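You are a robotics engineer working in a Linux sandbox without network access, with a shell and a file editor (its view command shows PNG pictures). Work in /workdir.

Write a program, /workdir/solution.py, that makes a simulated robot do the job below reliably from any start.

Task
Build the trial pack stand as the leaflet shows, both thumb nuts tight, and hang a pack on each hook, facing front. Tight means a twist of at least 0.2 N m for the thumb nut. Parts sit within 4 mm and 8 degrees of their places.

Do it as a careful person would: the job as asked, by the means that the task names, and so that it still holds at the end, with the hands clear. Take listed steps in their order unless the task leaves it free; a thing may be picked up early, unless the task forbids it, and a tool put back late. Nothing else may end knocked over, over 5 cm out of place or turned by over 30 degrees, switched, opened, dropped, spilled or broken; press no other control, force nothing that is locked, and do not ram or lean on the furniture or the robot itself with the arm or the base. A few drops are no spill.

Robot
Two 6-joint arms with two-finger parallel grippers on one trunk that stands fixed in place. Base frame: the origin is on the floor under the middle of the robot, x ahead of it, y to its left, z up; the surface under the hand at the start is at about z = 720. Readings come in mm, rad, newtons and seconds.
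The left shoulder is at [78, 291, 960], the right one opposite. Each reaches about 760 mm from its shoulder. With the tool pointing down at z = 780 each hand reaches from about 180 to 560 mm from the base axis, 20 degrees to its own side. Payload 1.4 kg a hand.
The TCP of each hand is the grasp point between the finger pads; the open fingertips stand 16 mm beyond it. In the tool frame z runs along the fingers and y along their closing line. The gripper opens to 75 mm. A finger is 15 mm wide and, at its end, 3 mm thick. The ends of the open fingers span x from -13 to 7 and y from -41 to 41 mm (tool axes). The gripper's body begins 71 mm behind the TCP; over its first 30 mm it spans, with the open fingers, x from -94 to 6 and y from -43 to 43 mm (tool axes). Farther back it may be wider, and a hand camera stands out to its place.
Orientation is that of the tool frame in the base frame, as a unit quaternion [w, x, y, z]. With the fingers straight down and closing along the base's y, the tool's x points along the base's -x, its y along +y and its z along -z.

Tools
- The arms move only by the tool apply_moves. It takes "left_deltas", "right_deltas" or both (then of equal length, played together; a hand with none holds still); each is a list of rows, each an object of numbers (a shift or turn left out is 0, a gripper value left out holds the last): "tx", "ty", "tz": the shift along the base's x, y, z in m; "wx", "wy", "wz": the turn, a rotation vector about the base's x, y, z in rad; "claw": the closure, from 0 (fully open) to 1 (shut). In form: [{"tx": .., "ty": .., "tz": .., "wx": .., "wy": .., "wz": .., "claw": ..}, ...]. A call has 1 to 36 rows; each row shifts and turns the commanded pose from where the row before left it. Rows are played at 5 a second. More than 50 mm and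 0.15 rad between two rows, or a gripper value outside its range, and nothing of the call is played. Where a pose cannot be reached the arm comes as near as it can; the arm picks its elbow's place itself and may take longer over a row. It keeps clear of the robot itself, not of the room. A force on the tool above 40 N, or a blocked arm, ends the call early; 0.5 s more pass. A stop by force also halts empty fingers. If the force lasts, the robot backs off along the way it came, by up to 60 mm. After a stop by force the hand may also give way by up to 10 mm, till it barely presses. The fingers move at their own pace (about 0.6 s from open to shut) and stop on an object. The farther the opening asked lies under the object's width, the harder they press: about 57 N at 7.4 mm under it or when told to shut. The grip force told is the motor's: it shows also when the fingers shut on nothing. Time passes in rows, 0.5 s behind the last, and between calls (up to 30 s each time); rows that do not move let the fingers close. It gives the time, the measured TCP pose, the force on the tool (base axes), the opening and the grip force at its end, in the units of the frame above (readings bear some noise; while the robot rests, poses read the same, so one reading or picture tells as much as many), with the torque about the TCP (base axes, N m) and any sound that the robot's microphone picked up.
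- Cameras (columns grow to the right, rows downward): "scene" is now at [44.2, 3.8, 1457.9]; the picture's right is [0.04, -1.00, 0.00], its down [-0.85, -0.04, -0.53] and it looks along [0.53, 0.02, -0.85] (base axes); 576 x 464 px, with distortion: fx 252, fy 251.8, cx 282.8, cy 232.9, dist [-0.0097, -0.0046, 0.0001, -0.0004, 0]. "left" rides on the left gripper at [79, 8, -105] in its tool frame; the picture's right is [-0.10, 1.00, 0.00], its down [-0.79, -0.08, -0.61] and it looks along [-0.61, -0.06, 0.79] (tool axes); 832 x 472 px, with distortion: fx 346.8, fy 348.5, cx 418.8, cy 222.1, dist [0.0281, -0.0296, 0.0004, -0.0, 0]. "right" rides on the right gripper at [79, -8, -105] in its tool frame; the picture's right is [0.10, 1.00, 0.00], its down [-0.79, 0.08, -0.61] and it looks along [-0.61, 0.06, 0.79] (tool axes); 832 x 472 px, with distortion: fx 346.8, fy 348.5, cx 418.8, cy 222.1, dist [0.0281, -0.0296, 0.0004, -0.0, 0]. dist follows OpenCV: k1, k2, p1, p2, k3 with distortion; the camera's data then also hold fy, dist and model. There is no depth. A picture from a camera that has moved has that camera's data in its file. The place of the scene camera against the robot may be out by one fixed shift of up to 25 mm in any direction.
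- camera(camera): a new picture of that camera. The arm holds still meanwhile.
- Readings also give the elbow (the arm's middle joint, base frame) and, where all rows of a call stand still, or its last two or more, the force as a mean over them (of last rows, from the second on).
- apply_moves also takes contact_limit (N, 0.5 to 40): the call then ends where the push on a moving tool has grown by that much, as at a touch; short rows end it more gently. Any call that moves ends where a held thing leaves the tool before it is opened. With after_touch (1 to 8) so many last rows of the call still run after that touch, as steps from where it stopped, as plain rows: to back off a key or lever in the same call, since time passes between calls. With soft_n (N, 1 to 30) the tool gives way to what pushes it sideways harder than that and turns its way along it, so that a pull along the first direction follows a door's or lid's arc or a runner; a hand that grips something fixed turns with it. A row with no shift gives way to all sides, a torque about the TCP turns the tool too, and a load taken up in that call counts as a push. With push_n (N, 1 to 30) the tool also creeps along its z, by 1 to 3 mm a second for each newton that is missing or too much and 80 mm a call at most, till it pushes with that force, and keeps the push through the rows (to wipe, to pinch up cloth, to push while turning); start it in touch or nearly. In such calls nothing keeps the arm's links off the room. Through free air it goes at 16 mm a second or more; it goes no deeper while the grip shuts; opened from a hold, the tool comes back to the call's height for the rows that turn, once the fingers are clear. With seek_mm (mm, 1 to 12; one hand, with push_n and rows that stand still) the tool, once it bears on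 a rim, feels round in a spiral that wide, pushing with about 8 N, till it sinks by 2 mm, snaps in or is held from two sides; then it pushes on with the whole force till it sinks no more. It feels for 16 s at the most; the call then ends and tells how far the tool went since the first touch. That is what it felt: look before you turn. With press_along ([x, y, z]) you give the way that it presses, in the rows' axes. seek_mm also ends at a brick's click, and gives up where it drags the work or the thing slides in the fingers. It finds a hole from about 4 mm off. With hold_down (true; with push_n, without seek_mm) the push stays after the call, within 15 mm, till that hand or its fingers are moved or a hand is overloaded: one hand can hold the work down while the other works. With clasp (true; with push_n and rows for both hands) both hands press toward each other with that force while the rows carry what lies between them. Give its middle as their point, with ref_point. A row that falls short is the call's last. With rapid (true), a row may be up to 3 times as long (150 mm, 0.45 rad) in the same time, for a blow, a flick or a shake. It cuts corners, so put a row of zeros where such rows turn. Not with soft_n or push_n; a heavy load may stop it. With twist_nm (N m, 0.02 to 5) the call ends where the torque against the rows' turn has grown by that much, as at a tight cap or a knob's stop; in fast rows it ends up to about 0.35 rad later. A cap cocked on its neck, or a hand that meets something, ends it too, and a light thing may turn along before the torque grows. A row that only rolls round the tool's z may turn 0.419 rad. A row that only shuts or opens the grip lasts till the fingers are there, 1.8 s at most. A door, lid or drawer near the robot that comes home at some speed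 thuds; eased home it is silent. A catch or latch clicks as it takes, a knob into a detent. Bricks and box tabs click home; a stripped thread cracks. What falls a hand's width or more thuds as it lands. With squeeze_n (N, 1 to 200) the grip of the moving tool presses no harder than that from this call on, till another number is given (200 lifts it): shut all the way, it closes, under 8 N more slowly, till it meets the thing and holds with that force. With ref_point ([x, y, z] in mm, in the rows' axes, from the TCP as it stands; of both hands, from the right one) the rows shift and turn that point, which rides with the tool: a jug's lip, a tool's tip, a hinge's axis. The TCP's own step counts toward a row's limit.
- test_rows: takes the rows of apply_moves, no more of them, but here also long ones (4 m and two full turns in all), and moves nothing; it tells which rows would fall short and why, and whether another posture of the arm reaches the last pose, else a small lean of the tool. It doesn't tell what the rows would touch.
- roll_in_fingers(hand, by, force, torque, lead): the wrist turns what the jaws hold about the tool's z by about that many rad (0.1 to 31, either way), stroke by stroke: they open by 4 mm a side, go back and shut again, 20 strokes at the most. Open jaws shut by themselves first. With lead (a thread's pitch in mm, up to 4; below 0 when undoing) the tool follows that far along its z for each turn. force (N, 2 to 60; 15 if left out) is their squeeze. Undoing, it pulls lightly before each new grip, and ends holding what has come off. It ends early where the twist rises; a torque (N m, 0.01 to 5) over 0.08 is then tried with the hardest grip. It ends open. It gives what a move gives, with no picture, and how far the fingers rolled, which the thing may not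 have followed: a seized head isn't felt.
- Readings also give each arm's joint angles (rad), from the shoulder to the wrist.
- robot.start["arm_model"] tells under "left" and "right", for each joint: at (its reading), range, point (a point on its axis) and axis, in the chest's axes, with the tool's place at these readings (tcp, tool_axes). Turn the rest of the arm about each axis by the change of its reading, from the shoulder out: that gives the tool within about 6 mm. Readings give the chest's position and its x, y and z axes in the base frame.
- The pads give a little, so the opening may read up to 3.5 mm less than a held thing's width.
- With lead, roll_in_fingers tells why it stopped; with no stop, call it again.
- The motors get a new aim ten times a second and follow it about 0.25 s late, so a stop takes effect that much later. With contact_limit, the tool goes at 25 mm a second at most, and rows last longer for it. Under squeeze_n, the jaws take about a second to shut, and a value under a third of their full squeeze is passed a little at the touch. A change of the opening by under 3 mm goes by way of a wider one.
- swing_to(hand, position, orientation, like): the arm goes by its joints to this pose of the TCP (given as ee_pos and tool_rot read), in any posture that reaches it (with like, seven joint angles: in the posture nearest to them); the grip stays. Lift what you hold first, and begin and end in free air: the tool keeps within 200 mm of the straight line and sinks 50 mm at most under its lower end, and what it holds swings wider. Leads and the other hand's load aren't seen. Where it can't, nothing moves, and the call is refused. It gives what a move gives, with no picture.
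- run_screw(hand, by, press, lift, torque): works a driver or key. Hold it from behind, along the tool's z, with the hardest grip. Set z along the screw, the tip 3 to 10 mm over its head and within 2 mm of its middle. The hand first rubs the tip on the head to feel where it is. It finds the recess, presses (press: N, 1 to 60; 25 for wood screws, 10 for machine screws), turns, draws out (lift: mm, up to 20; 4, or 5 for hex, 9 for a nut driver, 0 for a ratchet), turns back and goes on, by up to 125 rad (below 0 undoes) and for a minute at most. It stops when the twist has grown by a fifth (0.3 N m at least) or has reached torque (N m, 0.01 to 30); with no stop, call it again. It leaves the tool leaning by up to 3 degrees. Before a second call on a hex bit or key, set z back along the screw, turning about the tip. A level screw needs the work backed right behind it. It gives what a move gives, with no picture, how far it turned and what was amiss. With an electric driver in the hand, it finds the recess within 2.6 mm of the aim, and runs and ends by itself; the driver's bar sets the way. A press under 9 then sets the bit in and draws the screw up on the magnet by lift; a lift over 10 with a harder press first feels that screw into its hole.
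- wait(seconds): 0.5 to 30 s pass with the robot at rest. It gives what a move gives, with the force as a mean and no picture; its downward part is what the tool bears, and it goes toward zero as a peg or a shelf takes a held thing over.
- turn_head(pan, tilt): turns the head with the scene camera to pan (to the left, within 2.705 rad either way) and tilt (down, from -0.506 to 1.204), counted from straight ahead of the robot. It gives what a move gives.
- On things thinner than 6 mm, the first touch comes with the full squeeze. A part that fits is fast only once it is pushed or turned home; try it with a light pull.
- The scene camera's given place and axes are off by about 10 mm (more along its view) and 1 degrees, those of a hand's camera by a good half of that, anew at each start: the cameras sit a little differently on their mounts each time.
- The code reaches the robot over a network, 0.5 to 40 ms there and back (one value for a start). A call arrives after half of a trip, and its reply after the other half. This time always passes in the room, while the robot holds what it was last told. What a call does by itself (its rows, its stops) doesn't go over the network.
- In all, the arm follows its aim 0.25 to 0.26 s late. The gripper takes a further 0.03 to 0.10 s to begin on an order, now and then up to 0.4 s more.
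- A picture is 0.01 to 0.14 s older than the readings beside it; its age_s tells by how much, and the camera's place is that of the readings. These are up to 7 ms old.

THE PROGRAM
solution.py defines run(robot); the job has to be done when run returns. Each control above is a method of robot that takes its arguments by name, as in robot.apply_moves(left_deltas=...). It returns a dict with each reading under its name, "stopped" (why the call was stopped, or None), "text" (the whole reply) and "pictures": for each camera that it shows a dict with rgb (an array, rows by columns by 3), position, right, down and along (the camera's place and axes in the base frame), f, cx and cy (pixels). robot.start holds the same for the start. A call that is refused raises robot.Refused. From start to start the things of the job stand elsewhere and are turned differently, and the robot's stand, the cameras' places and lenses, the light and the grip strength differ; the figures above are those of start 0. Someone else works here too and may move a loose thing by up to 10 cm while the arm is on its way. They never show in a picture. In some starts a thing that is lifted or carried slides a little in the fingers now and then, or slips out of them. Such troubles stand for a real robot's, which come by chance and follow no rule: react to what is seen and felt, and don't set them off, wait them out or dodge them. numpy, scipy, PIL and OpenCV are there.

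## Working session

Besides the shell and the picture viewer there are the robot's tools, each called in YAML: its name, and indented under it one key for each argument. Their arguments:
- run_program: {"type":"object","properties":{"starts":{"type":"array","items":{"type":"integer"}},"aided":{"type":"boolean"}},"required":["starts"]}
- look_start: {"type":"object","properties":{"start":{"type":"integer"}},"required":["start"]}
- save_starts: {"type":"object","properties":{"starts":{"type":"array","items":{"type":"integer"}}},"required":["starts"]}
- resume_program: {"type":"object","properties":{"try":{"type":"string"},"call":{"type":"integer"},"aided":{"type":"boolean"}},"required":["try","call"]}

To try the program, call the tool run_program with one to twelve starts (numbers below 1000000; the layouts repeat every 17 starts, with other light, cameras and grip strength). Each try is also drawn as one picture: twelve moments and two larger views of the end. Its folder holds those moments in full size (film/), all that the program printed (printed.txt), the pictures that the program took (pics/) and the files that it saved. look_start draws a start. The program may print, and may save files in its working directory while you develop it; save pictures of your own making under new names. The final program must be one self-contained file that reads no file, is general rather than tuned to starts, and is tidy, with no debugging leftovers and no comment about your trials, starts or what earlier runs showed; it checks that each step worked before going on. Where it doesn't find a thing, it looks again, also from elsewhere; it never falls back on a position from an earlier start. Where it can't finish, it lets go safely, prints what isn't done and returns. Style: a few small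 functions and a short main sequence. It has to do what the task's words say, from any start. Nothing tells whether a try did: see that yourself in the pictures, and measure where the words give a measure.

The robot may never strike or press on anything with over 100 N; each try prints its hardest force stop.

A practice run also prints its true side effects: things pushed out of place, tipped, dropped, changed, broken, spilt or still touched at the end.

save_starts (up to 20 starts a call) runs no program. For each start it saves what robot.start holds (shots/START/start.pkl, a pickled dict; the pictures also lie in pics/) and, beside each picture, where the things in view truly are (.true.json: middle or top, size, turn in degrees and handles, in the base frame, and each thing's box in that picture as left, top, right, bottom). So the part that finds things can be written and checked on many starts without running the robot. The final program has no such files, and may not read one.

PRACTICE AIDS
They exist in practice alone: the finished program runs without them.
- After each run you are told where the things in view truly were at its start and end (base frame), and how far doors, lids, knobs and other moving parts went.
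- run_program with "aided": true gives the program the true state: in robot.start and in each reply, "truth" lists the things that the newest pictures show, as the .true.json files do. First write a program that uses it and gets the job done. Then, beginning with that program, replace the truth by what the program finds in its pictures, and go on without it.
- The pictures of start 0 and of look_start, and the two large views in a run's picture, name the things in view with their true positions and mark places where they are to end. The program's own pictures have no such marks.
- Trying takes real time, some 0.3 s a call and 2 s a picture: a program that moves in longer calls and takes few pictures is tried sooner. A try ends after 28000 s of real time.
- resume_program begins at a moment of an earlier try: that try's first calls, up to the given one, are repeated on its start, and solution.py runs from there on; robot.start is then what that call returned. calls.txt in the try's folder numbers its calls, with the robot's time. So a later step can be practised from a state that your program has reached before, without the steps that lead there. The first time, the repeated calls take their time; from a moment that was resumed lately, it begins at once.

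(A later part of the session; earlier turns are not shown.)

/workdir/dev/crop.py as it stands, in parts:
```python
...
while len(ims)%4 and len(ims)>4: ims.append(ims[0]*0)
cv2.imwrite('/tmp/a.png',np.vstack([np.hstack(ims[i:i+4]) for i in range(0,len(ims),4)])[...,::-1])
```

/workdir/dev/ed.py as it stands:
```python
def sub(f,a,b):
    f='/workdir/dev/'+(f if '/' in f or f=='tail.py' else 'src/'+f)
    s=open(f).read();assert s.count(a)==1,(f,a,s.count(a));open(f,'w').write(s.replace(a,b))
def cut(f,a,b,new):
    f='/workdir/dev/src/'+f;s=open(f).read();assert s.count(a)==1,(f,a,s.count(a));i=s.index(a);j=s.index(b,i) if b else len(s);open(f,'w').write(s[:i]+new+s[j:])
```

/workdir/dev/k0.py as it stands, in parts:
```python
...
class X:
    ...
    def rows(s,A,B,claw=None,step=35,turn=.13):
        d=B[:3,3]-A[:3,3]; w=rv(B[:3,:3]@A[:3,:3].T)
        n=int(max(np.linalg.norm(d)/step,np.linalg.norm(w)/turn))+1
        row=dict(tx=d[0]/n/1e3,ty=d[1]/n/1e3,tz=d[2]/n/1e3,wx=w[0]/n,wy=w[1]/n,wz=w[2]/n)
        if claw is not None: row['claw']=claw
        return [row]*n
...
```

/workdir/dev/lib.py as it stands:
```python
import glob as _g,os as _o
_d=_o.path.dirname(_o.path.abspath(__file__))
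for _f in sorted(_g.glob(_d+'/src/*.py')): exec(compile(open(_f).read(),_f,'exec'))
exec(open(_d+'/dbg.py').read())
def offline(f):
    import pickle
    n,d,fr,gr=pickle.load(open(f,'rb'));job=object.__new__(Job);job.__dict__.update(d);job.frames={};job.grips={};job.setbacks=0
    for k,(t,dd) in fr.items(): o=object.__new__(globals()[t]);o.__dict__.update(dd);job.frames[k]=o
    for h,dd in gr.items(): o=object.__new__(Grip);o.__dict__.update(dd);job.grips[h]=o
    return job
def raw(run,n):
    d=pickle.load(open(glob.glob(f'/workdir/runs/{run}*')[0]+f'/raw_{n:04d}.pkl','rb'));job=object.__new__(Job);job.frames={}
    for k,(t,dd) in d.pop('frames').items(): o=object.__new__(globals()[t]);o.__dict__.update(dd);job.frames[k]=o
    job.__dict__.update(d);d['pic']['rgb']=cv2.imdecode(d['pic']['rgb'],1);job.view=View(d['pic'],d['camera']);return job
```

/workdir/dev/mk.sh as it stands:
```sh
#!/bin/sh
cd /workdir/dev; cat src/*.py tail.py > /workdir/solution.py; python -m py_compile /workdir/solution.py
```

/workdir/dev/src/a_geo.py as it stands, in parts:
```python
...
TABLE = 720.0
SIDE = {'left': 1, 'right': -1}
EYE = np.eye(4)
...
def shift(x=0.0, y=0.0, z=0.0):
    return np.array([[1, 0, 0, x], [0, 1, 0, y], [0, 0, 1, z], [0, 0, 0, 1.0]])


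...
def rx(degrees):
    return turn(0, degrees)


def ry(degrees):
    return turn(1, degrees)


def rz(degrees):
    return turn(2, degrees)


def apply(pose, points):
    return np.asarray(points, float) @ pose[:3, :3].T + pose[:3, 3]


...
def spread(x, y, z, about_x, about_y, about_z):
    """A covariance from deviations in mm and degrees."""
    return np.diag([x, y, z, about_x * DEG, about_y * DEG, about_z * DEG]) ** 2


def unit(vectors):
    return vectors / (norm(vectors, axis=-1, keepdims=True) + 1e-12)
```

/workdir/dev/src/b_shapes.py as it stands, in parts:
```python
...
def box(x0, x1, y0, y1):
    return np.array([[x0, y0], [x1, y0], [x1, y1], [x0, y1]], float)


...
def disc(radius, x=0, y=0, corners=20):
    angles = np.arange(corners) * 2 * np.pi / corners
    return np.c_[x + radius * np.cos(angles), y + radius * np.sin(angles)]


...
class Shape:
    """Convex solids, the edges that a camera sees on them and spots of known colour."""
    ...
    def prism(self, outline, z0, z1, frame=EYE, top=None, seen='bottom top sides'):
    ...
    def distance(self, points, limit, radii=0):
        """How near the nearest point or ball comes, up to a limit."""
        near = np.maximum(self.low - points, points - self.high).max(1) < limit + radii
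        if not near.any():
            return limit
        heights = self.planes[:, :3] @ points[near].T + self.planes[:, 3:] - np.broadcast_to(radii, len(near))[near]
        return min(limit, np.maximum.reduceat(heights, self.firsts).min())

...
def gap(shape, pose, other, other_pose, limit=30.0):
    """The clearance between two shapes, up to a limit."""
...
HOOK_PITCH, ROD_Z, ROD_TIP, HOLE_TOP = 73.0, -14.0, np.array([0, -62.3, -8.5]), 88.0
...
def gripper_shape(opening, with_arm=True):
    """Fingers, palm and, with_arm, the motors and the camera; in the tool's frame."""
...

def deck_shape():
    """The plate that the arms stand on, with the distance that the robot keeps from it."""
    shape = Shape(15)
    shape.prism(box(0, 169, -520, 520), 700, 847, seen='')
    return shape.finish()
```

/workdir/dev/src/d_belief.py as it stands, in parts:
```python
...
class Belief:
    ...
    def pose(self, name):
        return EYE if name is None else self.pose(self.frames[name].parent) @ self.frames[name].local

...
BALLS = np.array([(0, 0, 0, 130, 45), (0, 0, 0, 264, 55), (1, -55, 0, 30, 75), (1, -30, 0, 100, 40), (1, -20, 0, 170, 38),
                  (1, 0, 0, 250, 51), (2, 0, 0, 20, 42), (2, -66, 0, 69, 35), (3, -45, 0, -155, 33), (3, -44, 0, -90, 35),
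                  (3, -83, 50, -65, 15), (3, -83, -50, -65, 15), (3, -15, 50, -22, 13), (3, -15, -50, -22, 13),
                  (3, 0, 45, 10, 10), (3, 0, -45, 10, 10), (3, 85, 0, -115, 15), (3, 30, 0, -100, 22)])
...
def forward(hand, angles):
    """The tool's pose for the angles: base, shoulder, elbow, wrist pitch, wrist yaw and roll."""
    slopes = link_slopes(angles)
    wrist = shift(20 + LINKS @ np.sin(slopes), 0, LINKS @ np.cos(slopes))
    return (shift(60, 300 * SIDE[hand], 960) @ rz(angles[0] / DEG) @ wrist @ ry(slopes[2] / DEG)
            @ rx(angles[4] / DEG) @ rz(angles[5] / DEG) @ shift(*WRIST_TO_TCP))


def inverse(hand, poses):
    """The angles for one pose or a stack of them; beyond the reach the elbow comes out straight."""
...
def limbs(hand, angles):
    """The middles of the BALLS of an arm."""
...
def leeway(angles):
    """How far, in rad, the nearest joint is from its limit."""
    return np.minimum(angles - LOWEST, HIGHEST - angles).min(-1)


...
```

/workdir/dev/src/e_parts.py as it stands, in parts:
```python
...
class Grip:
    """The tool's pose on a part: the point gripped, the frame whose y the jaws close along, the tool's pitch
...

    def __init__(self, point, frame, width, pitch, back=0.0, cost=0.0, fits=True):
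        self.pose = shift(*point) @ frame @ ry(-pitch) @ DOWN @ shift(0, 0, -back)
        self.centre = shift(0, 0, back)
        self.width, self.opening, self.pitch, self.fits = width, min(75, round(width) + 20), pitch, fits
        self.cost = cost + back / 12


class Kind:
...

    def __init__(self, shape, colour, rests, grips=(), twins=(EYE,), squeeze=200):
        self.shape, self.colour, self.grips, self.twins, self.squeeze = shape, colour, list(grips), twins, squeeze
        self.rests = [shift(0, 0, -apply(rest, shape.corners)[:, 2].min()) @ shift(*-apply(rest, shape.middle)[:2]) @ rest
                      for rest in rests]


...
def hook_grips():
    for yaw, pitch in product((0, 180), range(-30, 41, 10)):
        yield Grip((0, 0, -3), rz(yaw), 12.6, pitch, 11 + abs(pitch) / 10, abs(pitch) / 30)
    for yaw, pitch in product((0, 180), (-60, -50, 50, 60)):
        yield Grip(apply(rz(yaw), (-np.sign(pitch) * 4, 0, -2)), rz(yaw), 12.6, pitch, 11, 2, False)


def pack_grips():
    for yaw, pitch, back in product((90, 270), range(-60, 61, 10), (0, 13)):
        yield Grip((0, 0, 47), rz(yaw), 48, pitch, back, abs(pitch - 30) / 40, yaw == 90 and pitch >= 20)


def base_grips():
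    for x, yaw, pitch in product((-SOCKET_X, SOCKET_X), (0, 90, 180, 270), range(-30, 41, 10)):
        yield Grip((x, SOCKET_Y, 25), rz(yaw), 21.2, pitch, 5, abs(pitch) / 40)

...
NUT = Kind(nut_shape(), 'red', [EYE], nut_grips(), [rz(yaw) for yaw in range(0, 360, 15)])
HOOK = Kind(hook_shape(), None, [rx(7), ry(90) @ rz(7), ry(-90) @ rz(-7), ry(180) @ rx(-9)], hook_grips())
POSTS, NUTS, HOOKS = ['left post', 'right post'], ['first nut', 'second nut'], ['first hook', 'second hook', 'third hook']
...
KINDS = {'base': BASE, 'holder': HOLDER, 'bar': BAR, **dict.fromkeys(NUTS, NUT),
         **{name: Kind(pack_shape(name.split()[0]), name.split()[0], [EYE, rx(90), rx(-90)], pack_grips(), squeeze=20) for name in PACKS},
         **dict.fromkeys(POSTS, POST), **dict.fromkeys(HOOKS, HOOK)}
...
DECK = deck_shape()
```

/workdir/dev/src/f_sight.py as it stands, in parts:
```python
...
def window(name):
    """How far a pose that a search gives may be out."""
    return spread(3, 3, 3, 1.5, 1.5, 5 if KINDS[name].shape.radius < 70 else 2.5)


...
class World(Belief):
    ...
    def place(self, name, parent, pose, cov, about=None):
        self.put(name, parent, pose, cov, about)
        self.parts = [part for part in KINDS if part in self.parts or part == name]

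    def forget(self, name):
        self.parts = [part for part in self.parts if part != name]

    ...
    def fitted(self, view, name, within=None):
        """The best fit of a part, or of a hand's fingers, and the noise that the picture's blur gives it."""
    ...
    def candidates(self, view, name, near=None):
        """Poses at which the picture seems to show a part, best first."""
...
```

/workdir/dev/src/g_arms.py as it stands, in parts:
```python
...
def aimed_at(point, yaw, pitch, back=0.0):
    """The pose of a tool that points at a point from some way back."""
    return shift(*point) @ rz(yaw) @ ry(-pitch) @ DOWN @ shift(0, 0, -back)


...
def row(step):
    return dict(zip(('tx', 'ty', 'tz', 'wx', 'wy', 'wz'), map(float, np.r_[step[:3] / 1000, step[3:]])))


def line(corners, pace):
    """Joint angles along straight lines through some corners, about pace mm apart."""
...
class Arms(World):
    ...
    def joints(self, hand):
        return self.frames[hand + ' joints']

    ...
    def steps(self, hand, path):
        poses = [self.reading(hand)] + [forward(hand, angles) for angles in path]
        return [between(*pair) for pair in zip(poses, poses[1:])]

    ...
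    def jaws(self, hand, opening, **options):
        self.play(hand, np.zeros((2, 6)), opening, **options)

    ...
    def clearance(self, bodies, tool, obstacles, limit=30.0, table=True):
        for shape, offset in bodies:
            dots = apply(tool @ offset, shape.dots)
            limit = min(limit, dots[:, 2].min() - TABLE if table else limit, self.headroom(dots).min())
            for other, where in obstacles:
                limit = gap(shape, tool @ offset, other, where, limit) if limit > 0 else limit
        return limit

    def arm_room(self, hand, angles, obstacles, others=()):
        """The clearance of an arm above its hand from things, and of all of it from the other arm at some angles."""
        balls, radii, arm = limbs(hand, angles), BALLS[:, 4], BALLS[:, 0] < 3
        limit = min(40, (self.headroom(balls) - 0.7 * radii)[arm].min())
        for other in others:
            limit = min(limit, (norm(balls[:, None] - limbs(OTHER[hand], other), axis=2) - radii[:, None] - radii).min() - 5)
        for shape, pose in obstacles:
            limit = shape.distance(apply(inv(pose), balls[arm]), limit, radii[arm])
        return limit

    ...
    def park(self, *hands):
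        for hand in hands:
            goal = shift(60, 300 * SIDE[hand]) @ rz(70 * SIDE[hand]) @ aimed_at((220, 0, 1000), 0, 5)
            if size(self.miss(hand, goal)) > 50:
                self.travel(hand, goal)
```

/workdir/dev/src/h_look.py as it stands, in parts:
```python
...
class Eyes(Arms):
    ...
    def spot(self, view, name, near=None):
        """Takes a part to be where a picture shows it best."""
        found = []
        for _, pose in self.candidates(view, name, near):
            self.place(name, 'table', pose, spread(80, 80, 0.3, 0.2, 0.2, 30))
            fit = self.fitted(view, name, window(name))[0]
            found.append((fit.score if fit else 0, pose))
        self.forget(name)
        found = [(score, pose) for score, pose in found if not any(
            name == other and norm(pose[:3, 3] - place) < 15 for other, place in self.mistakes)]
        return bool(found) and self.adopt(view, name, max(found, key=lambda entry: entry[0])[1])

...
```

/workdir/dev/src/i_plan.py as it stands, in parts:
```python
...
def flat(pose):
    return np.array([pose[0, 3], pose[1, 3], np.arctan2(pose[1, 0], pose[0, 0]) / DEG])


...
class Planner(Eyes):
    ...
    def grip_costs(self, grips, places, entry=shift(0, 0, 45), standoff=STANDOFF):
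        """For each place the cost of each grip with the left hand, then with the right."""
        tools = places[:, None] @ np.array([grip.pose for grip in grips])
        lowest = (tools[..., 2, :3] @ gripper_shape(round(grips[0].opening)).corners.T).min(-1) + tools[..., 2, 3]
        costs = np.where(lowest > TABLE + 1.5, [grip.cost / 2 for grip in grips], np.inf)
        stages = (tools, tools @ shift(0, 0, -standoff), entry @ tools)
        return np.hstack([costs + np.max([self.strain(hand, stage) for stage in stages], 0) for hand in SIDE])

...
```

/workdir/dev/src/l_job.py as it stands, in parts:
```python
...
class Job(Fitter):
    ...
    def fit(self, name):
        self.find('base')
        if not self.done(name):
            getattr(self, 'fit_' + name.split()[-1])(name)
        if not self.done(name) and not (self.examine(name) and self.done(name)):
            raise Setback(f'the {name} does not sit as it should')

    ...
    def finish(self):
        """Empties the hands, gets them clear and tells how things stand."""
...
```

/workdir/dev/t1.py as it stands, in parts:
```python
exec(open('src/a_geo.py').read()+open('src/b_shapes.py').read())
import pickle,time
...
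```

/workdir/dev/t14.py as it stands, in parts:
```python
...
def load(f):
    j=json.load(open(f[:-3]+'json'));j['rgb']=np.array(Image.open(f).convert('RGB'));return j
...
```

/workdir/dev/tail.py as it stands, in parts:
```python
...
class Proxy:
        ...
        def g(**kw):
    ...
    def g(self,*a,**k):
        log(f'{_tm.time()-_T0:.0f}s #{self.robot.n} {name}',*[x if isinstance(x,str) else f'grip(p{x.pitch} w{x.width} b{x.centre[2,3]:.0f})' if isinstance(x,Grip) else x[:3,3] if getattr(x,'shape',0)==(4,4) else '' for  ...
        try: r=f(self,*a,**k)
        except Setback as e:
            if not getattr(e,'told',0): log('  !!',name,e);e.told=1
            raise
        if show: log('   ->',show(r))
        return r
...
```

```bash
cd /workdir/dev; sed -n 1,75p src/d_belief.py; ls /workdir/runs/044*; ls /tmp/*.py dev 2>/dev/null | tr '\n' ' '; head -c 1500 /workdir/runs/044*/log.txt
```

```text
# ---------------------------------------------------------------- what is known

class Frame:
    """A pose against a parent frame, with six entries in the filter."""
    gain = np.eye(6)

    def __init__(self, parent, local):
        self.parent, self.local = parent, local

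    def correct(self, change):
        self.local = self.local @ twist(change)


class Belief:
    """A Kalman filter over a tree of frames."""

    def __init__(self):
        self.frames, self.slots, self.cov = {}, {}, np.zeros((0, 0))

    def add(self, name, frame, cov):
        if name not in self.slots:
            self.slots[name] = slice(len(self.cov), len(self.cov) + len(cov))
            self.cov = np.pad(self.cov, (0, len(cov)))
        slot, self.frames[name] = self.slots[name], frame
        self.cov[slot], self.cov[:, slot] = 0, 0
        self.cov[slot, slot] = cov

    def pose(self, name):
        return EYE if name is None else self.pose(self.frames[name].parent) @ self.frames[name].local

    def put(self, name, parent, pose, cov, about=None):
        """Forgets a frame and sets it anew at a pose in the room; cov holds in the frame about."""
        self.add(name, Frame(parent, inv(self.pose(parent)) @ pose), np.zeros((6, 6)))
        self.loosen(name, cov, about)

    def loosen(self, name, cov, about=None):
        pose, slot = self.pose(name), self.slots[name]
        carry = adjoint(inv(pose) @ (shift(*pose[:3, 3]) if about is None else about))
        self.cov[slot, slot] += carry @ cov @ carry.T

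    def swap(self, name, twin):
        """Turns a part's frame into another that fits the part just as well."""
        slot, carry = self.slots[name], adjoint(inv(twin))
        self.frames[name].local = self.frames[name].local @ twin
        self.cov[slot] = carry @ self.cov[slot]
        self.cov[:, slot] = self.cov[:, slot] @ carry.T

    def fade(self, name, kept, cov):
        """Lets a frame that is a passing error drift back toward none."""
        frame, slot = self.frames[name], self.slots[name]
        frame.local = twist(kept * untwist(frame.local))
        self.cov[slot] *= kept
        self.cov[:, slot] *= kept
        self.cov[slot, slot] += (1 - kept ** 2) * cov

    def rates(self, name, seen_from):
        """How a frame moves against another one, in its own axes, with each entry of the filter."""
        rates, back = np.zeros((6, len(self.cov))), inv(self.pose(name))
        for link, sign in ((name, 1), (seen_from, -1)):
            while link is not None:
                rates[:, self.slots[link]] += sign * adjoint(back @ self.pose(link)) @ self.frames[link].gain
                link = self.frames[link].parent
        return rates

    def relative(self, name, seen_from):
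        rates = self.rates(name, seen_from)
        return inv(self.pose(seen_from)) @ self.pose(name), rates @ self.cov @ rates.T

    def absorb(self, name, camera, fit, noise):
        """Takes in a fit whose pose bears some noise beyond that of its edges."""
        damping = inv(np.eye(6) + fit.information @ noise)
        information, slope = damping @ fit.information, damping @ fit.slope
        total = np.zeros(len(self.cov))
        for _ in range(3):
            rates = self.rates(name, camera)
calls.txt
film
film.png
log.txt
meet.pkl
pics
printed.txt
solution.py
/tmp/e.py /tmp/l.py /tmp/t1.py /tmp/t2.py /tmp/t3.py /tmp/t4.py /tmp/t5.py 0s #0 travel left [ 135.2  506.7 1000. ]
    #2 apply l n14 [-170.1  371.7   -9.7    2.7   -3.2   70.3]  [136.0, 504.9, 999.8] F [2.0, 2.8, 2.0] w 74.9 Tz 0.06 0.1 
2s #2 travel right [ 135.2 -506.7 1000. ]
    #4 apply r n12 [-142.9  -70.5   12.7   -2.6   -4.7  -69.5]  [134.2, -507.4, 1001.0] F [1.9, -3.3, 1.7] w 74.9 Tz 0.0 0.0 
left hand would fall short: row 5, 6, 7, 8, 9, 10, 11, 12, 13, 14, 15, 16, 17, 18, 19, 20, 21, 22, 23, 24, 25, 26, 27, 28, 29, 30, 31, 32, 33, 34, 35 (row 5: the arm would meet the robot's body; short by 6.0 mm and 0.0 rad; another posture of the arm reaches the last pose)
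every row is in reach
right hand would fall short: row 17, 18, 19, 20, 21, 22, 23, 24, 25, 26, 27, 28, 29, 30, 31, 32, 33, 34, 35 (row 17: the arm would meet the other arm; short by 4.0 mm and 0.0 rad; another posture of the arm reaches the last pose)
every row is in reach
every row is in reach
every row is in reach
left hand would fall short: row 20, 21, 22, 23 (row 20: the arm would meet the other arm; short by 9.0 mm and 0.0 rad; another posture of the arm reaches the last pose)
every row is in reach
left hand would fall short: row 4, 5, 6, 7, 8, 9, 10, 11, 12, 13, 14, 15, 16, 17, 18, 19, 20, 21 (row 4: the arm would meet the other arm; short by 6.0 mm and 0.0 rad; another posture of the arm reaches the last pose)
left hand would fall short: row 1, 2, 3, 4, 5, 6, 7, 8, 9, 10, 11, 12, 13, 14, 15, 16, 17, 18, 19, 20, 21, 22, 23, 24, 25, 26, 27, 28, 29, 30, 31, 32, 33, 34, 35 (row
```

```bash
cd /workdir/dev; sed -n 76,183p src/d_belief.py; sed -n '/^def run(robot)/,$p' /workdir/runs/044*/solution.py | head -0; sed -n 1,39p src/a_geo.py; grep -o "(row [0-9]*: [a-z' ]*" /workdir/runs/044*/log.txt | sed 's/.*: //' | sort | uniq -c
```

```text
            miss = untwist(inv(self.pose(camera) @ fit.pose) @ self.pose(name)) - rates @ total
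            gain = self.cov @ rates.T @ inv(np.eye(6) + information @ rates @ self.cov @ rates.T)
            change = -gain @ (slope + information @ miss) - total
            total += change
            for link, frame in self.frames.items():
                frame.correct(change[self.slots[link]])
        self.cov = self.cov - gain @ information @ rates @ self.cov
        self.cov = (self.cov + self.cov.T) / 2


# ---------------------------------------------------------------- the arms' geometry

LINKS, ELBOW_BEND, WRIST_TO_TCP = np.array([264, 252.2, 74]), 0.2402, np.array([44, 0, 166.3])
LOWEST = np.array([-2.5, -1.53, 0.44, -1.535, -1.53, -2.059])
HIGHEST = np.array([2.5, 2.05, 3.05, 1.535, 1.53, 2.059])
# Balls that fill an arm: the link (3 is the tool), the middle in its frame and the radius.
BALLS = np.array([(0, 0, 0, 130, 45), (0, 0, 0, 264, 55), (1, -55, 0, 30, 75), (1, -30, 0, 100, 40), (1, -20, 0, 170, 38),
                  (1, 0, 0, 250, 51), (2, 0, 0, 20, 42), (2, -66, 0, 69, 35), (3, -45, 0, -155, 33), (3, -44, 0, -90, 35),
                  (3, -83, 50, -65, 15), (3, -83, -50, -65, 15), (3, -15, 50, -22, 13), (3, -15, -50, -22, 13),
                  (3, 0, 45, 10, 10), (3, 0, -45, 10, 10), (3, 85, 0, -115, 15), (3, 30, 0, -100, 22)])


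def link_slopes(angles):
    return np.cumsum(angles[1:4]) - [0, ELBOW_BEND, 0]


def forward(hand, angles):
    """The tool's pose for the angles: base, shoulder, elbow, wrist pitch, wrist yaw and roll."""
    slopes = link_slopes(angles)
    wrist = shift(20 + LINKS @ np.sin(slopes), 0, LINKS @ np.cos(slopes))
    return (shift(60, 300 * SIDE[hand], 960) @ rz(angles[0] / DEG) @ wrist @ ry(slopes[2] / DEG)
            @ rx(angles[4] / DEG) @ rz(angles[5] / DEG) @ shift(*WRIST_TO_TCP))


def inverse(hand, poses):
    """The angles for one pose or a stack of them; beyond the reach the elbow comes out straight."""
    rot = poses[..., :3, :3]
    wrist = poses[..., :3, 3] - rot @ WRIST_TO_TCP - [60, 300 * SIDE[hand], 960]
    azimuth = np.arctan2(wrist[..., 1], wrist[..., 0])
    cos, sin = np.cos(azimuth)[..., None], np.sin(azimuth)[..., None]
    outward, sideways = cos * rot[..., 0, :] + sin * rot[..., 1, :], cos * rot[..., 1, :] - sin * rot[..., 0, :]
    pitch = np.arctan2(outward[..., 2], rot[..., 2, 2]) % (2 * np.pi)
    radius = np.hypot(wrist[..., 0], wrist[..., 1]) - 20 - LINKS[2] * np.sin(pitch)
    height = wrist[..., 2] - LINKS[2] * np.cos(pitch)
    elbow = np.arccos(np.clip((radius ** 2 + height ** 2 - LINKS[:2] @ LINKS[:2]) / (2 * LINKS[:2].prod()), -1, 1))
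    shoulder = np.arctan2(radius, height) - np.arctan2(LINKS[1] * np.sin(elbow), LINKS[0] + LINKS[1] * np.cos(elbow))
    return np.stack([azimuth, shoulder, elbow + ELBOW_BEND, pitch - shoulder - elbow - ELBOW_BEND,
                     -np.arcsin(np.clip(sideways[..., 2], -1, 1)), np.arctan2(sideways[..., 0], sideways[..., 1])], -1)


def limbs(hand, angles):
    """The middles of the BALLS of an arm."""
    joint, frames = shift(60, 300 * SIDE[hand], 960) @ rz(angles[0] / DEG) @ shift(20), []
    for slope, length in zip(link_slopes(angles), LINKS):
        frames.append(joint @ ry(slope / DEG))
        joint = joint @ shift(length * np.sin(slope), 0, length * np.cos(slope))
    frames = np.array([*frames, forward(hand, angles)])[BALLS[:, 0]]
    return (frames[:, :3, :3] @ BALLS[:, 1:4, None])[..., 0] + frames[:, :3, 3]


def leeway(angles):
    """How far, in rad, the nearest joint is from its limit."""
    return np.minimum(angles - LOWEST, HIGHEST - angles).min(-1)


def jacobian(hand, angles):
    """How the tool moves, in its own axes, with each joint."""
    back = inv(forward(hand, angles))
    return np.transpose([(back @ forward(hand, angles + 1e-5 * axis))[(0, 1, 2, 2, 0, 1), (3, 3, 3, 1, 2, 0)]
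                         for axis in np.eye(6)]) / 1e-5


class Joints(Frame):
    """An arm's tool frame. Its errors are six offsets, the sag of four joints under the arm's weight and the
    error of the tool's position in the home posture."""
    PRIOR = np.diag([*np.array([0.8, 1, 1.5, 2, 2, 3, 0.15, 0.25, 0.5, 0.5]) * DEG, 3, 3, 3]) ** 2
    HOME = np.array([0, 13, 91, 75, 0, 0]) * DEG

    def __init__(self, hand, angles):
        self.hand, self.parent, self.angles = hand, None, angles
        self.errors = np.r_[np.zeros(7), np.array([0.1, 0.5, 0.3]) * DEG, 0, 0, 0]
        self.drift = np.eye(13)[10:] - forward(hand, self.HOME)[:3, :3] @ jacobian(hand, self.HOME)[:3] @ self.levers(self.HOME)
        self.correct(0)

    @staticmethod
    def levers(angles):
        """How each of the errors turns each joint."""
        slopes = link_slopes(angles)
        hand = 0.59 * np.sin(slopes[2]) * np.cos(angles[4])
        loads = np.array([[6.7, 4, 0.73], [0, 4, 0.73], [0, 0, 0.73]]) @ np.sin(slopes) + hand - [6, 3, 0]
        sag = np.diag([0, *loads, 0.59 * np.cos(slopes[2]) * np.sin(angles[4]), 0])
        return np.c_[np.eye(6), sag[:, 1:5], np.zeros((6, 3))]

    def true_pose(self, angles):
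        return shift(*self.drift @ self.errors) @ forward(self.hand, angles + self.levers(angles) @ self.errors)

    def correct(self, change):
        self.errors = self.errors + change
        self.local, levers = self.true_pose(self.angles), self.levers(self.angles)
        self.gain = jacobian(self.hand, self.angles + levers @ self.errors) @ levers
        self.gain[:3] += self.local[:3, :3].T @ self.drift

    def reading_for(self, poses):
        """The angles that are read when the tool truly is at these poses."""
        true = inverse(self.hand, shift(*-self.drift @ self.errors) @ poses)
        return true - (self.errors[:6] if true.ndim > 1 else self.levers(true) @ self.errors)


"""Builds the trial pack stand and hangs the three packs on it.

Every part has a wire model. The models are matched to the edges in the pictures, and one Kalman
filter keeps the places of the parts together with the errors of the arms and the cameras.
Lengths are in mm; poses are 4 x 4 matrices. A part's x runs to the right as seen from its front,
its y to its rear and its z up.
"""
from collections import namedtuple
from contextlib import suppress
from copy import deepcopy
from functools import lru_cache
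from itertools import islice, product, takewhile

import cv2
import numpy as np
from numpy.linalg import inv, norm, solve
from scipy.spatial import ConvexHull

DEG = np.pi / 180
TABLE = 720.0
SIDE = {'left': 1, 'right': -1}
EYE = np.eye(4)
DOWN = np.diag([-1.0, 1, -1, 1])
CHANCE = np.random.default_rng(0)


class Setback(Exception):
    """A step did not work out; it may be tried again."""


class Blocked(Setback):
    """There is no way for an arm; it has not moved."""


# ---------------------------------------------------------------- poses

def shift(x=0.0, y=0.0, z=0.0):
    return np.array([[1, 0, 0, x], [0, 1, 0, y], [0, 0, 1, z], [0, 0, 0, 1.0]])

      1 joint 
      5 the arm would meet the other arm
      2 the arm would meet the robot's body
```

```bash
cd /workdir/dev; cat > script.py <<'EOF'
import re
job.park('left','right');out=[];R=np.random.default_rng(1)
while len(out)<420:
    op=[75,40,20][len(out)//140]
    if abs(job.openings['left']-op)>3: job.jaws('left',op)
    p=np.array([R.uniform(270,330),R.uniform(0,480),R.uniform(735,960)]);T=aimed_at(p,R.uniform(-180,180),R.uniform(-45,60))
    goal=np.array([R.uniform(100,170),p[1]+R.uniform(-80,80) if R.random()<.5 else R.uniform(200,400),p[2]+R.uniform(-60,20)])
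    Ts=[shift(*6*k*unit(goal-p))@T for k in range(29)];A=inverse('left',np.array(Ts));ok=np.cumprod(leeway(A)>0.02).sum()
    if ok<12: continue
    a0=job.joints('left').angles;up=inverse('left',shift(30,0,60)@T)
    if leeway(up)<0.02: continue
    path=[*np.linspace(a0,up,8)[1:],*A[:ok]]
    t=robot.r.test_rows(left_deltas=[row(s) for s in job.steps('left',path)])['text']
    m=re.search(r'\(row (\d+): ([^;]*); short by ([\d.]+)',t)
    out.append((op,np.array(path),int(m[1]) if m else None,m[2] if m else '',float(m[3]) if m else 0))
_pk.dump(out,open('body.pkl','wb'))
EOF
./mk.sh
```

```text
(no output)
```

run_program:
  starts: [10]
  aided: true

```text
start 10: the program ran to its end; ended at 13 s after 426 calls; force stops 0; side effects: none; picture: runs/047_start10/film.png
truly, at the start (base frame, mm): stand base middle [446.0, 56.0, 739.0], turned 76.0 degrees; stand post middle [389.0, -181.0, 809.0], turned -104.0 degrees; stand post middle [370.0, -259.0, 809.0], turned -104.0 degrees; crossbar middle [268.0, 68.0, 731.0], turned -89.0 degrees; display hook middle [301.0, -147.0, 755.0], turned -104.0 degrees; vitamin d pack middle [352.0, 393.0, 767.0], turned -40.0 degrees; display hook middle [289.0, -197.0, 755.0], turned -104.0 degrees; probiotic pack middle [184.0, 240.0, 767.0], turned -118.0 degrees; display hook middle [276.0, -248.0, 755.0], turned -104.0 degrees; melatonin pack middle [433.0, 268.0, 767.0], turned -106.0 degrees; thumb nut middle [318.0, 160.0, 728.0], turned -170.0 degrees; thumb nut middle [197.0, -55.0, 728.0], turned 65.0 degrees; parts holder middle [322.0, -205.0, 742.0], turned -104.0 degrees; biotin bottle middle [255.0, -390.0, 758.0], turned -105.0 degrees; ginkgo bottle middle [355.0, -390.0, 761.0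], turned -90.0 degrees; leaflet middle [678.0, 64.0, 853.0], turned -89.0 degrees
truly, at the end (base frame, mm): stand base middle [446.0, 56.0, 739.0], turned 76.0 degrees; stand post middle [389.0, -181.0, 809.0], turned -104.0 degrees; stand post middle [370.0, -259.0, 809.0], turned -104.0 degrees; crossbar middle [268.0, 68.0, 731.0], turned -89.0 degrees; display hook middle [301.0, -147.0, 755.0], turned -104.0 degrees; vitamin d pack middle [352.0, 393.0, 767.0], turned -40.0 degrees; display hook middle [289.0, -197.0, 755.0], turned -104.0 degrees; probiotic pack middle [184.0, 240.0, 767.0], turned -118.0 degrees; display hook middle [276.0, -248.0, 755.0], turned -104.0 degrees; melatonin pack middle [433.0, 268.0, 767.0], turned -106.0 degrees; thumb nut middle [318.0, 160.0, 728.0], turned -170.0 degrees; thumb nut middle [197.0, -55.0, 728.0], turned 65.0 degrees; magnesium bottle middle [225.0, -475.0, 764.0], turned -80.0 degrees; biotin bottle middle [255.0, -390.0, 758.0], turned -105.0 degrees; turmeric bottle middle [315.0, -475.0, 763.0], turned -65.0 degrees; brown carton left bottom flap middle [245.0, -630.0, 728.0], turned to 0.0 degrees (shut 90.0, open 0.0)
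truly, parts that move: brown carton left bottom flap turns from 90 (shut) to 0 (open) degrees: 0 at the start, 0 to 0 on the way, 0 at the end
calls 6 time 104
```

```bash
cd /workdir/dev; cp script_whole.py script.py; cat script.py; cat > /tmp/t6.py <<'EOF'
import sys;sys.path.insert(0,'/workdir/dev')
from lib import *
from collections import Counter
D=pickle.load(open('/workdir/runs/047_start10/body.pkl','rb'))
print(Counter((d[3][:28],(d[2] or 0)>8) for d in D))
import matplotlib;matplotlib.use('Agg');import matplotlib.pyplot as plt
fig,ax=plt.subplots(1,3,figsize=(13,5));rows=[]
for op,path,r,why,sh in D:
    if r and r>8 and 'body' in why:
        a=path[r-1];b=path[r-2];f=np.clip(1-sh/6,0,1);a=b+f*(a-b);T=forward('left',a);g=gripper_shape(op)
        c=gap(g,T,DECK,EYE,80) ;dots=apply(T,g.dots);dd=np.maximum(dots[:,0]-169,dots[:,2]-847);i=dd.argmin()
        rr=np.hypot(dots[:,0]-60,dots[:,1]-300);k=rr.argmin()
        rows.append((op,c,*dots[i],*g.dots[i],rr[k],dots[k,2],*g.dots[k],*T[:3,3]))
r=np.array(rows);near=r[:,8]<110
ax[0].scatter(r[:,8],r[:,1],c=r[:,0],s=9);ax[0].set_xlabel('dist own axis');ax[0].set_ylabel('deck gap')
ax[1].scatter(r[~near,2],r[~near,4],c=r[~near,7],s=9);ax[1].set_title('nearest dot x,z; colour tool z')
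ax[2].scatter(r[near,8],r[near,9],c=r[near,1],s=9);ax[2].set_title('own axis r,z')
plt.tight_layout();plt.savefig('/tmp/a.png',dpi=90)
EOF
python3 /tmp/t6.py
```

```text
whole(job,'survey','take_stock','set_base')
Counter({('the arm would meet the robot', True): 310, ('', False): 95, ('the arm would meet the robot', False): 15})Traceback (most recent call last):
  File "/tmp/t6.py", line 6, in <module>
    import matplotlib;matplotlib.use('Agg');import matplotlib.pyplot as plt
    ^^^^^^^^^^^^^^^^^
ModuleNotFoundError: No module named 'matplotlib'
```

```bash
cd /workdir/dev; cat >> lib.py <<'EOF'
def scat(panels,f='/tmp/a.png',S=420):
    ims=[]
    for x,y,c,t in panels:
        im=np.full((S,S,3),255,np.uint8);x,y,c=map(np.asarray,(x,y,c));n=lambda v:(v-v.min())/(np.ptp(v)+1e-9)
        col=cv2.applyColorMap((n(c)*255).astype(np.uint8)[:,None],cv2.COLORMAP_JET)[:,0]
        for k in range(6):
            u=int(40+k/5*(S-60));cv2.line(im,(u,20),(u,S-40),(220,)*3);cv2.line(im,(40,S-u),(S-20,S-u),(220,)*3)
            cv2.putText(im,f'{x.min()+k/5*np.ptp(x):.0f}',(u-12,S-22),0,.4,0);cv2.putText(im,f'{y.min()+k/5*np.ptp(y):.0f}',(2,S-u+4),0,.4,0)
        for a,b,k in zip(n(x),n(y),col): cv2.circle(im,(int(40+a*(S-60)),int(S-40-b*(S-60))),2,k.tolist(),-1)
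        cv2.putText(im,f'{t} c:{c.min():.0f}..{c.max():.0f}',(40,14),0,.45,0);ims.append(im)
    cv2.imwrite(f,np.hstack(ims))
EOF
sed -i '/matplotlib/d; /^ax\[/d; /^plt/d; s/^fig,ax.*/rows=[]/' /tmp/t6.py; cat >> /tmp/t6.py <<'EOF'
scat([(r[:,8],r[:,1],r[:,0],'own axis r vs deck gap'),(r[~near,2],r[~near,4],r[~near,7],'nearest dot x,z; tool z'),(r[near,8],r[near,9],r[near,1],'own r,z; deck gap')])
EOF
python3 /tmp/t6.py
```

```text
Counter({('the arm would meet the robot', True): 310, ('', False): 95, ('the arm would meet the robot', False): 15})
```

View /tmp/a.png

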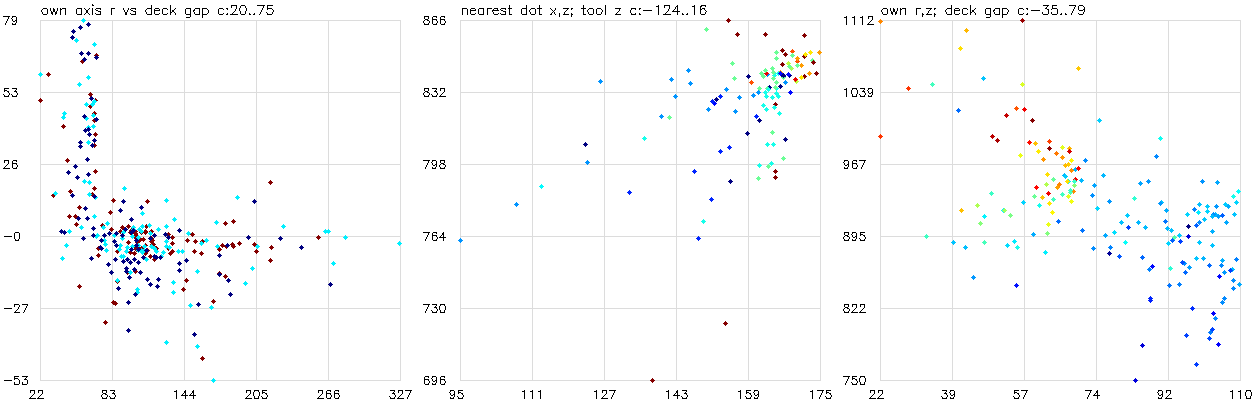

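```bash
cd /workdir/dev; cat > /tmp/t7.py <<'EOF'
import sys;sys.path.insert(0,'/workdir/dev')
from lib import *
D=pickle.load(open('/workdir/runs/047_start10/body.pkl','rb'));B=[]
for op,path,r,why,sh in D:
    if r and r>8 and 'body' in why:
        a=path[r-1];b=path[r-2];f=np.clip(1-sh/6,0,1);B.append((op,forward('left',b+f*(a-b))))
for x1,z0,z1,R,h in [(169,700,847,70,1000),(169,790,847,70,1000),(169,805,847,70,1000),(169,815,847,70,1000),(166,800,852,70,1000),(166,800,852,70,1040),(168,800,855,70,1020)]:
    s=Shape(6);s.prism(box(0,x1,-520,520),z0,z1,seen='');s.prism(disc(R,60,300,12),z1,h,seen='');s.finish()
    g=np.array([gap(gripper_shape(op),T,s,EYE,80) for op,T in B]);print(x1,z0,z1,R,h,np.percentile(g,[0,5,25,50,75,90,95,99,100]))
for (op,T),v in zip(B,g):
    if v>8: 
        d=apply(T,gripper_shape(op).dots);k=np.argmin([s.distance(p[None],99) for p in d]);print(op,round(v),d[k],gripper_shape(op).dots[k],T[:3,2])
EOF
python3 /tmp/t7.py
```

```text
169 700 847 70 1000 [-53.4 -25.1 -10.3  -4.7  -0.8   1.9   4.3  12.5  19.4]
169 790 847 70 1000 [-34.5 -22.1  -8.9  -4.4  -0.7   1.9   4.3  12.5  19.4]
169 805 847 70 1000 [-34.5 -19.   -8.5  -4.   -0.5   1.9   4.3  12.5  19.4]
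169 815 847 70 1000 [-34.5 -15.9  -8.   -3.6  -0.2   2.9   4.7  12.5  19.4]
166 800 852 70 1000 [-34.5 -21.6  -7.7  -2.4   0.1   1.9   3.7   7.7  14.4]
166 800 852 70 1040 [-45.6 -21.9  -8.7  -2.5   0.    1.9   3.7   7.7  14.4]
168 800 855 70 1020 [-39.2 -22.2  -9.8  -4.   -1.4  -0.1   1.2   5.2  11.4]
75 11 [154.2  77.1 866.4] [ -5.  -40.5  16. ] [ 0.6  0.2 -0.8]
40 9 [ 97.2 209.  864.5] [-94. -46. -57.] [ 0.5  0.4 -0.7]
```

```bash
cd /workdir/dev; cat > /tmp/e.py <<'EOF'
import sys;sys.path.insert(0,'/workdir/dev')
from ed import sub,cut
cut('b_shapes.py','def deck_shape():',None,'''def deck_shape():
    """The plate and the columns that the arms stand on, with the distance that the robot keeps from them."""
    shape = Shape(8)
    shape.prism(box(0, 166, -520, 520), 805, 852, seen='')
    for side in SIDE.values():
        shape.prism(disc(70, 60, 300 * side, 12), 852, 1000, seen='')
    return shape.finish()


''')
sub('g_arms.py',"balls, radii, arm = limbs(hand, angles), BALLS[:, 4], BALLS[:, 0] < 3","balls, radii, arm = limbs(hand, angles), BALLS[:, 4], slice(2, 8)")
EOF
python3 /tmp/e.py; cat > /tmp/t8.py <<'EOF'
import sys;sys.path.insert(0,'/workdir/dev')
from lib import *
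print(len(DECK.dots))
job=offline('/workdir/runs/046_start10/ck_0317.pkl');name='green pack';print(job.parts, flat(job.pose(name)))
G={}
G['wide']=[Grip((0,0,z),rz(y+dy),48,p,b) for z in(47,58) for y in(90,270) for dy in (0,) for p in range(-70,71,10) for b in(0,10)]
G['wide20']=[Grip((0,0,z),rz(y+dy),48,p,b) for z in(47,58) for y in(90,270) for dy in (-15,15) for p in range(-70,71,10) for b in(0,10)]
G['thick']=[Grip((x,0,z),rz(y),20,p,b) for z in(58,) for x in(-14,0,14) for y in(0,180) for p in range(-70,71,10) for b in(10,)]
G['tab']=[Grip((x,0,84),rz(y),2,p,b) for x in(-15,0,15) for y in(0,180) for p in range(-70,71,10) for b in(8,)]
for lay,(x,y,yaw) in (('10',(184,240,-118)),('7',(196,243,-45))):
  P=shift(x,y,TABLE)@rz(yaw)
  for k,gs in G.items():
    c=job.grip_costs(gs,P[None])[0];res=[]
    for i in np.flatnonzero(np.isfinite(c)):
        h,g=list(SIDE)[i//len(gs)],gs[i%len(gs)]
        room=min(job.clearance([(gripper_shape(round(g.opening)),EYE)],P@g.pose@shift(0,0,-b),[(DECK,EYE)],30,False) for b in(0,20,40,65))
        res.append((round(room),h[0],g.pitch,int(g.centre[2,3]),(g.pose@g.centre)[:3,3].round().astype(int).tolist(),round(c[i],1)))
    print(lay,k,len(res),sorted(res,reverse=True)[:4])
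EOF
python3 /tmp/t8.py | sed 's/np.float64//g'
```

```text
1298
['base', 'holder', 'bar', 'first nut', 'second nut', 'orange pack', 'green pack', 'blue pack', 'left post', 'right post', 'first hook', 'second hook', 'third hook'] [ 183.4  239.8 -118. ]
10 wide 29 [(15, 'l', -50, 10, [0, 0, 47], (0.9)), (13, 'l', -50, 0, [0, 0, 47], (0.4)), (11, 'l', -60, 0, [0, 0, 58], (1.3)), (10, 'l', -40, 10, [0, 0, 47], (0.7))]
10 wide20 98 [(21, 'l', -50, 10, [0, 0, 47], (0.9)), (20, 'l', -50, 0, [0, 0, 47], (0.4)), (17, 'l', -40, 10, [0, 0, 47], (0.7)), (17, 'l', -40, 0, [0, 0, 47], (0.2))]
10 thick 67 [(7, 'l', -60, 10, [-14, 0, 58], (0.7)), (5, 'l', -50, 10, [-14, 0, 58], (0.6)), (2, 'l', -40, 10, [-14, 0, 58], (0.6)), (2, 'l', -60, 10, [0, 0, 58], (0.7))]
10 tab 76 [(7, 'l', -60, 8, [-15, 0, 84], (0.7)), (7, 'l', -70, 8, [-15, 0, 84], (0.9)), (5, 'l', -30, 8, [-15, 0, 84], (0.5)), (5, 'l', -40, 8, [-15, 0, 84], (0.5))]
7 wide 85 [(11, 'l', -50, 10, [0, 0, 47], (0.7)), (11, 'l', -50, 0, [0, 0, 47], (0.2)), (11, 'l', -60, 10, [0, 0, 58], (0.8)), (10, 'l', -60, 0, [0, 0, 58], (0.3))]
7 wide20 167 [(20, 'l', -50, 10, [0, 0, 47], (0.7)), (18, 'l', -50, 0, [0, 0, 47], (0.3)), (17, 'l', -60, 10, [0, 0, 58], (1.1)), (16, 'l', -40, 10, [0, 0, 47], (0.6))]
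7 thick 56 [(22, 'r', -60, 10, [14, 0, 58], (1.3)), (21, 'r', -50, 10, [14, 0, 58], (1.2)), (21, 'l', -50, 10, [14, 0, 58], (1.2)), (20, 'r', -40, 10, [14, 0, 58], (1.3))]
7 tab 60 [(20, 'r', 70, 8, [15, 0, 84], (0.9)), (20, 'r', 60, 8, [15, 0, 84], (0.9)), (20, 'r', 50, 8, [15, 0, 84], (1.1)), (19, 'r', -20, 8, [15, 0, 84], (2.2))]
```

```bash
cd /workdir/dev; cat > /tmp/e.py <<'EOF'
import sys;sys.path.insert(0,'/workdir/dev')
from ed import sub,cut
sub('b_shapes.py',"""    shape = Shape(8)
    shape.prism(box(0, 166""","""    shape = Shape(12)
    shape.prism(box(0, 166""")
f='e_parts.py'
cut(f,"    for yaw, pitch in product((0, 180), (-60, -50, 50, 60)):","def pack_grips",'''    for yaw, pitch, side in product((0, 180), (43, 47, 60, 75, 90, 105), (-1, 1)):
        yield Grip(apply(rz(yaw), (-4 * side, 0, -2)), rz(yaw), 12.6, pitch * side, 11, 1.5, False)
    for yaw, pitch, side in product((90, 270), (7, 20, 35, 47, 70, 90, 110, 133, 150, 170), (-1, 1)):
        yield Grip((0, -3, -7), rz(yaw), 20, pitch * side, 15, 2.5, False, 12)
    for yaw, pitch in product((90, 270), range(-30, 31, 10)):
        yield Grip((0, -20, ROD_Z), rz(yaw), 4.4, pitch, 13.5, 5, False, 14)


''')
sub(f,"back=0.0, cost=0.0, fits=True):","back=0.0, cost=0.0, fits=True, spare=20):")
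sub(f,"min(75, round(width) + 20)","min(75, round(width) + spare)")
sub(f,"""        yield Grip((0, 0, 47), rz(yaw), 48, pitch, back, abs(pitch - 30) / 40, yaw == 90 and pitch >= 20)
""","""        yield Grip((0, 0, 47), rz(yaw), 48, pitch, back, abs(pitch - 30) / 40, yaw == 90 and pitch >= 20)
    for yaw, pitch, side in product((90, 270), (75, 90, 105), (-1, 1)):
        yield Grip((0, 0, 35), rz(yaw), 48, pitch * side, 13, 2, False)
    for yaw, pitch in product((0, 180), range(-105, 106, 15)):
        yield Grip((0, 0, 52), rz(yaw), 20, pitch, 8, 3, False)
""")
sub(f,"ry(180) @ rx(-9)], hook_grips())","ry(180) @ rx(-9), rx(-90)], hook_grips(), wobble=5)")
sub(f,"[EYE, rx(90), rx(-90)], pack_grips()","[EYE, rx(90), rx(-90), ry(90), ry(-90)], pack_grips()")
sub(f,"twins=(EYE,), squeeze=200):","twins=(EYE,), squeeze=200, wobble=0.2):")
sub(f,"""        self.rests = [""","""        self.lying = spread(80, 80, 0.25 + wobble / 4, wobble, wobble, 30)
        self.rests = [""")
f='f_sight.py'
sub(f,"self.place(name, 'table', pose, spread(80, 80, 0.3, 0.2, 0.2, 30))","self.place(name, 'table', pose, KINDS[name].lying)")
sub('h_look.py',"self.place(name, 'table', pose, spread(80, 80, 0.3, 0.2, 0.2, 30))","self.place(name, 'table', pose, KINDS[name].lying)")
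sub(f,"""    return spread(3, 3, 3, 1.5, 1.5, 5 if KINDS[name].shape.radius < 70 else 2.5)
""","""    return spread(3, 3, 3, *[5 if name in HOOKS else 1.5] * 2, 5 if KINDS[name].shape.radius < 70 else 2.5)
""")
EOF
python3 /tmp/e.py; cat > /tmp/t9.py <<'EOF'
import sys;sys.path.insert(0,'/workdir/dev')
from lib import *
for R,name,pt,ns in (('046_start11','second hook',(403,-287,740),(43,28,162,31,40,37)),('046_start9','first hook',(395,-65,731),(26,32,35,38,63,77,88)),('046_start7','first hook',(347,-83,727),(40,28,37,31,34))):
  ck=offline(sorted(glob.glob(f'/workdir/runs/{R}/ck_*'))[2])
  for n in ns:
    j=raw(R,n);j.table=ck.table;j.forget(name);v=j.view;t=time.time();out=[]
    c=j.candidates(v,name,(*j.pose(v.camera)[:2,3],380));t=time.time()-t
    for s,p in c:
        j.place(name,'table',p,KINDS[name].lying);fit=j.fitted(v,name,window(name))[0]
        q=j.pose(v.camera)@fit.pose if fit else p
        e=norm(apply(q,HOOK.shape.middle)-pt);k=np.argmin([abs(r[2,:3]-p[2,:3]).sum() for r in HOOK.rests])
        out.append(f"{s*100:.0f}/{(fit.score if fit else 0)*100:.0f}"+(f'*r{k}e{e:.0f}' if e<18 else ''))
    print(R[9:],n,f'{t:.1f}s',*out)
EOF
python3 /tmp/t9.py
```

```text
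11 43 4.0s 77/58 67/81 66/65 65/60 65/43 65/64
11 28 5.1s 74/56 73/70 71/77 71/63 70/52 69/66
11 162 3.5s 73/59 69/57 67/54 64/63 64/61 64/28
11 31 3.7s 75/62 73/75 66/54 66/77 65/55 65/66
11 40 4.1s 70/35 69/34 68/37*r2e9 67/40*r1e10 67/39 66/40*r3e16
11 37 4.3s 67/59 64/49 64/71 64/45 63/58 63/0
9 26 3.6s 58/38 58/45 56/45 56/44 56/61 56/57
9 32 5.1s 64/43 63/55 63/81*r2e4 62/43 61/51 60/57
9 35 5.0s 71/43 71/38 66/49 66/53 65/61 65/38
9 38 4.4s 77/54 76/57 76/61 75/58 74/59 74/51
9 63 5.9s 67/39 65/61 65/52 64/47 64/49 64/48
9 77 4.5s 69/39 68/52 68/43 67/39 67/42 66/52
9 88 4.2s 74/65 69/56 67/56 67/39 66/49 65/39
7 40 5.2s 67/43 66/57 66/47 63/51 63/51 63/38
7 28 4.6s 67/68*r2e4 65/40 63/39 61/52 61/69 60/78
7 37 4.7s 76/62 75/56 74/58 73/53 73/71 71/57
7 31 4.1s 75/62 74/60 71/49 71/57 70/40 68/49
7 34 4.4s 73/69 71/59 71/65 69/43 69/53 68/54
```

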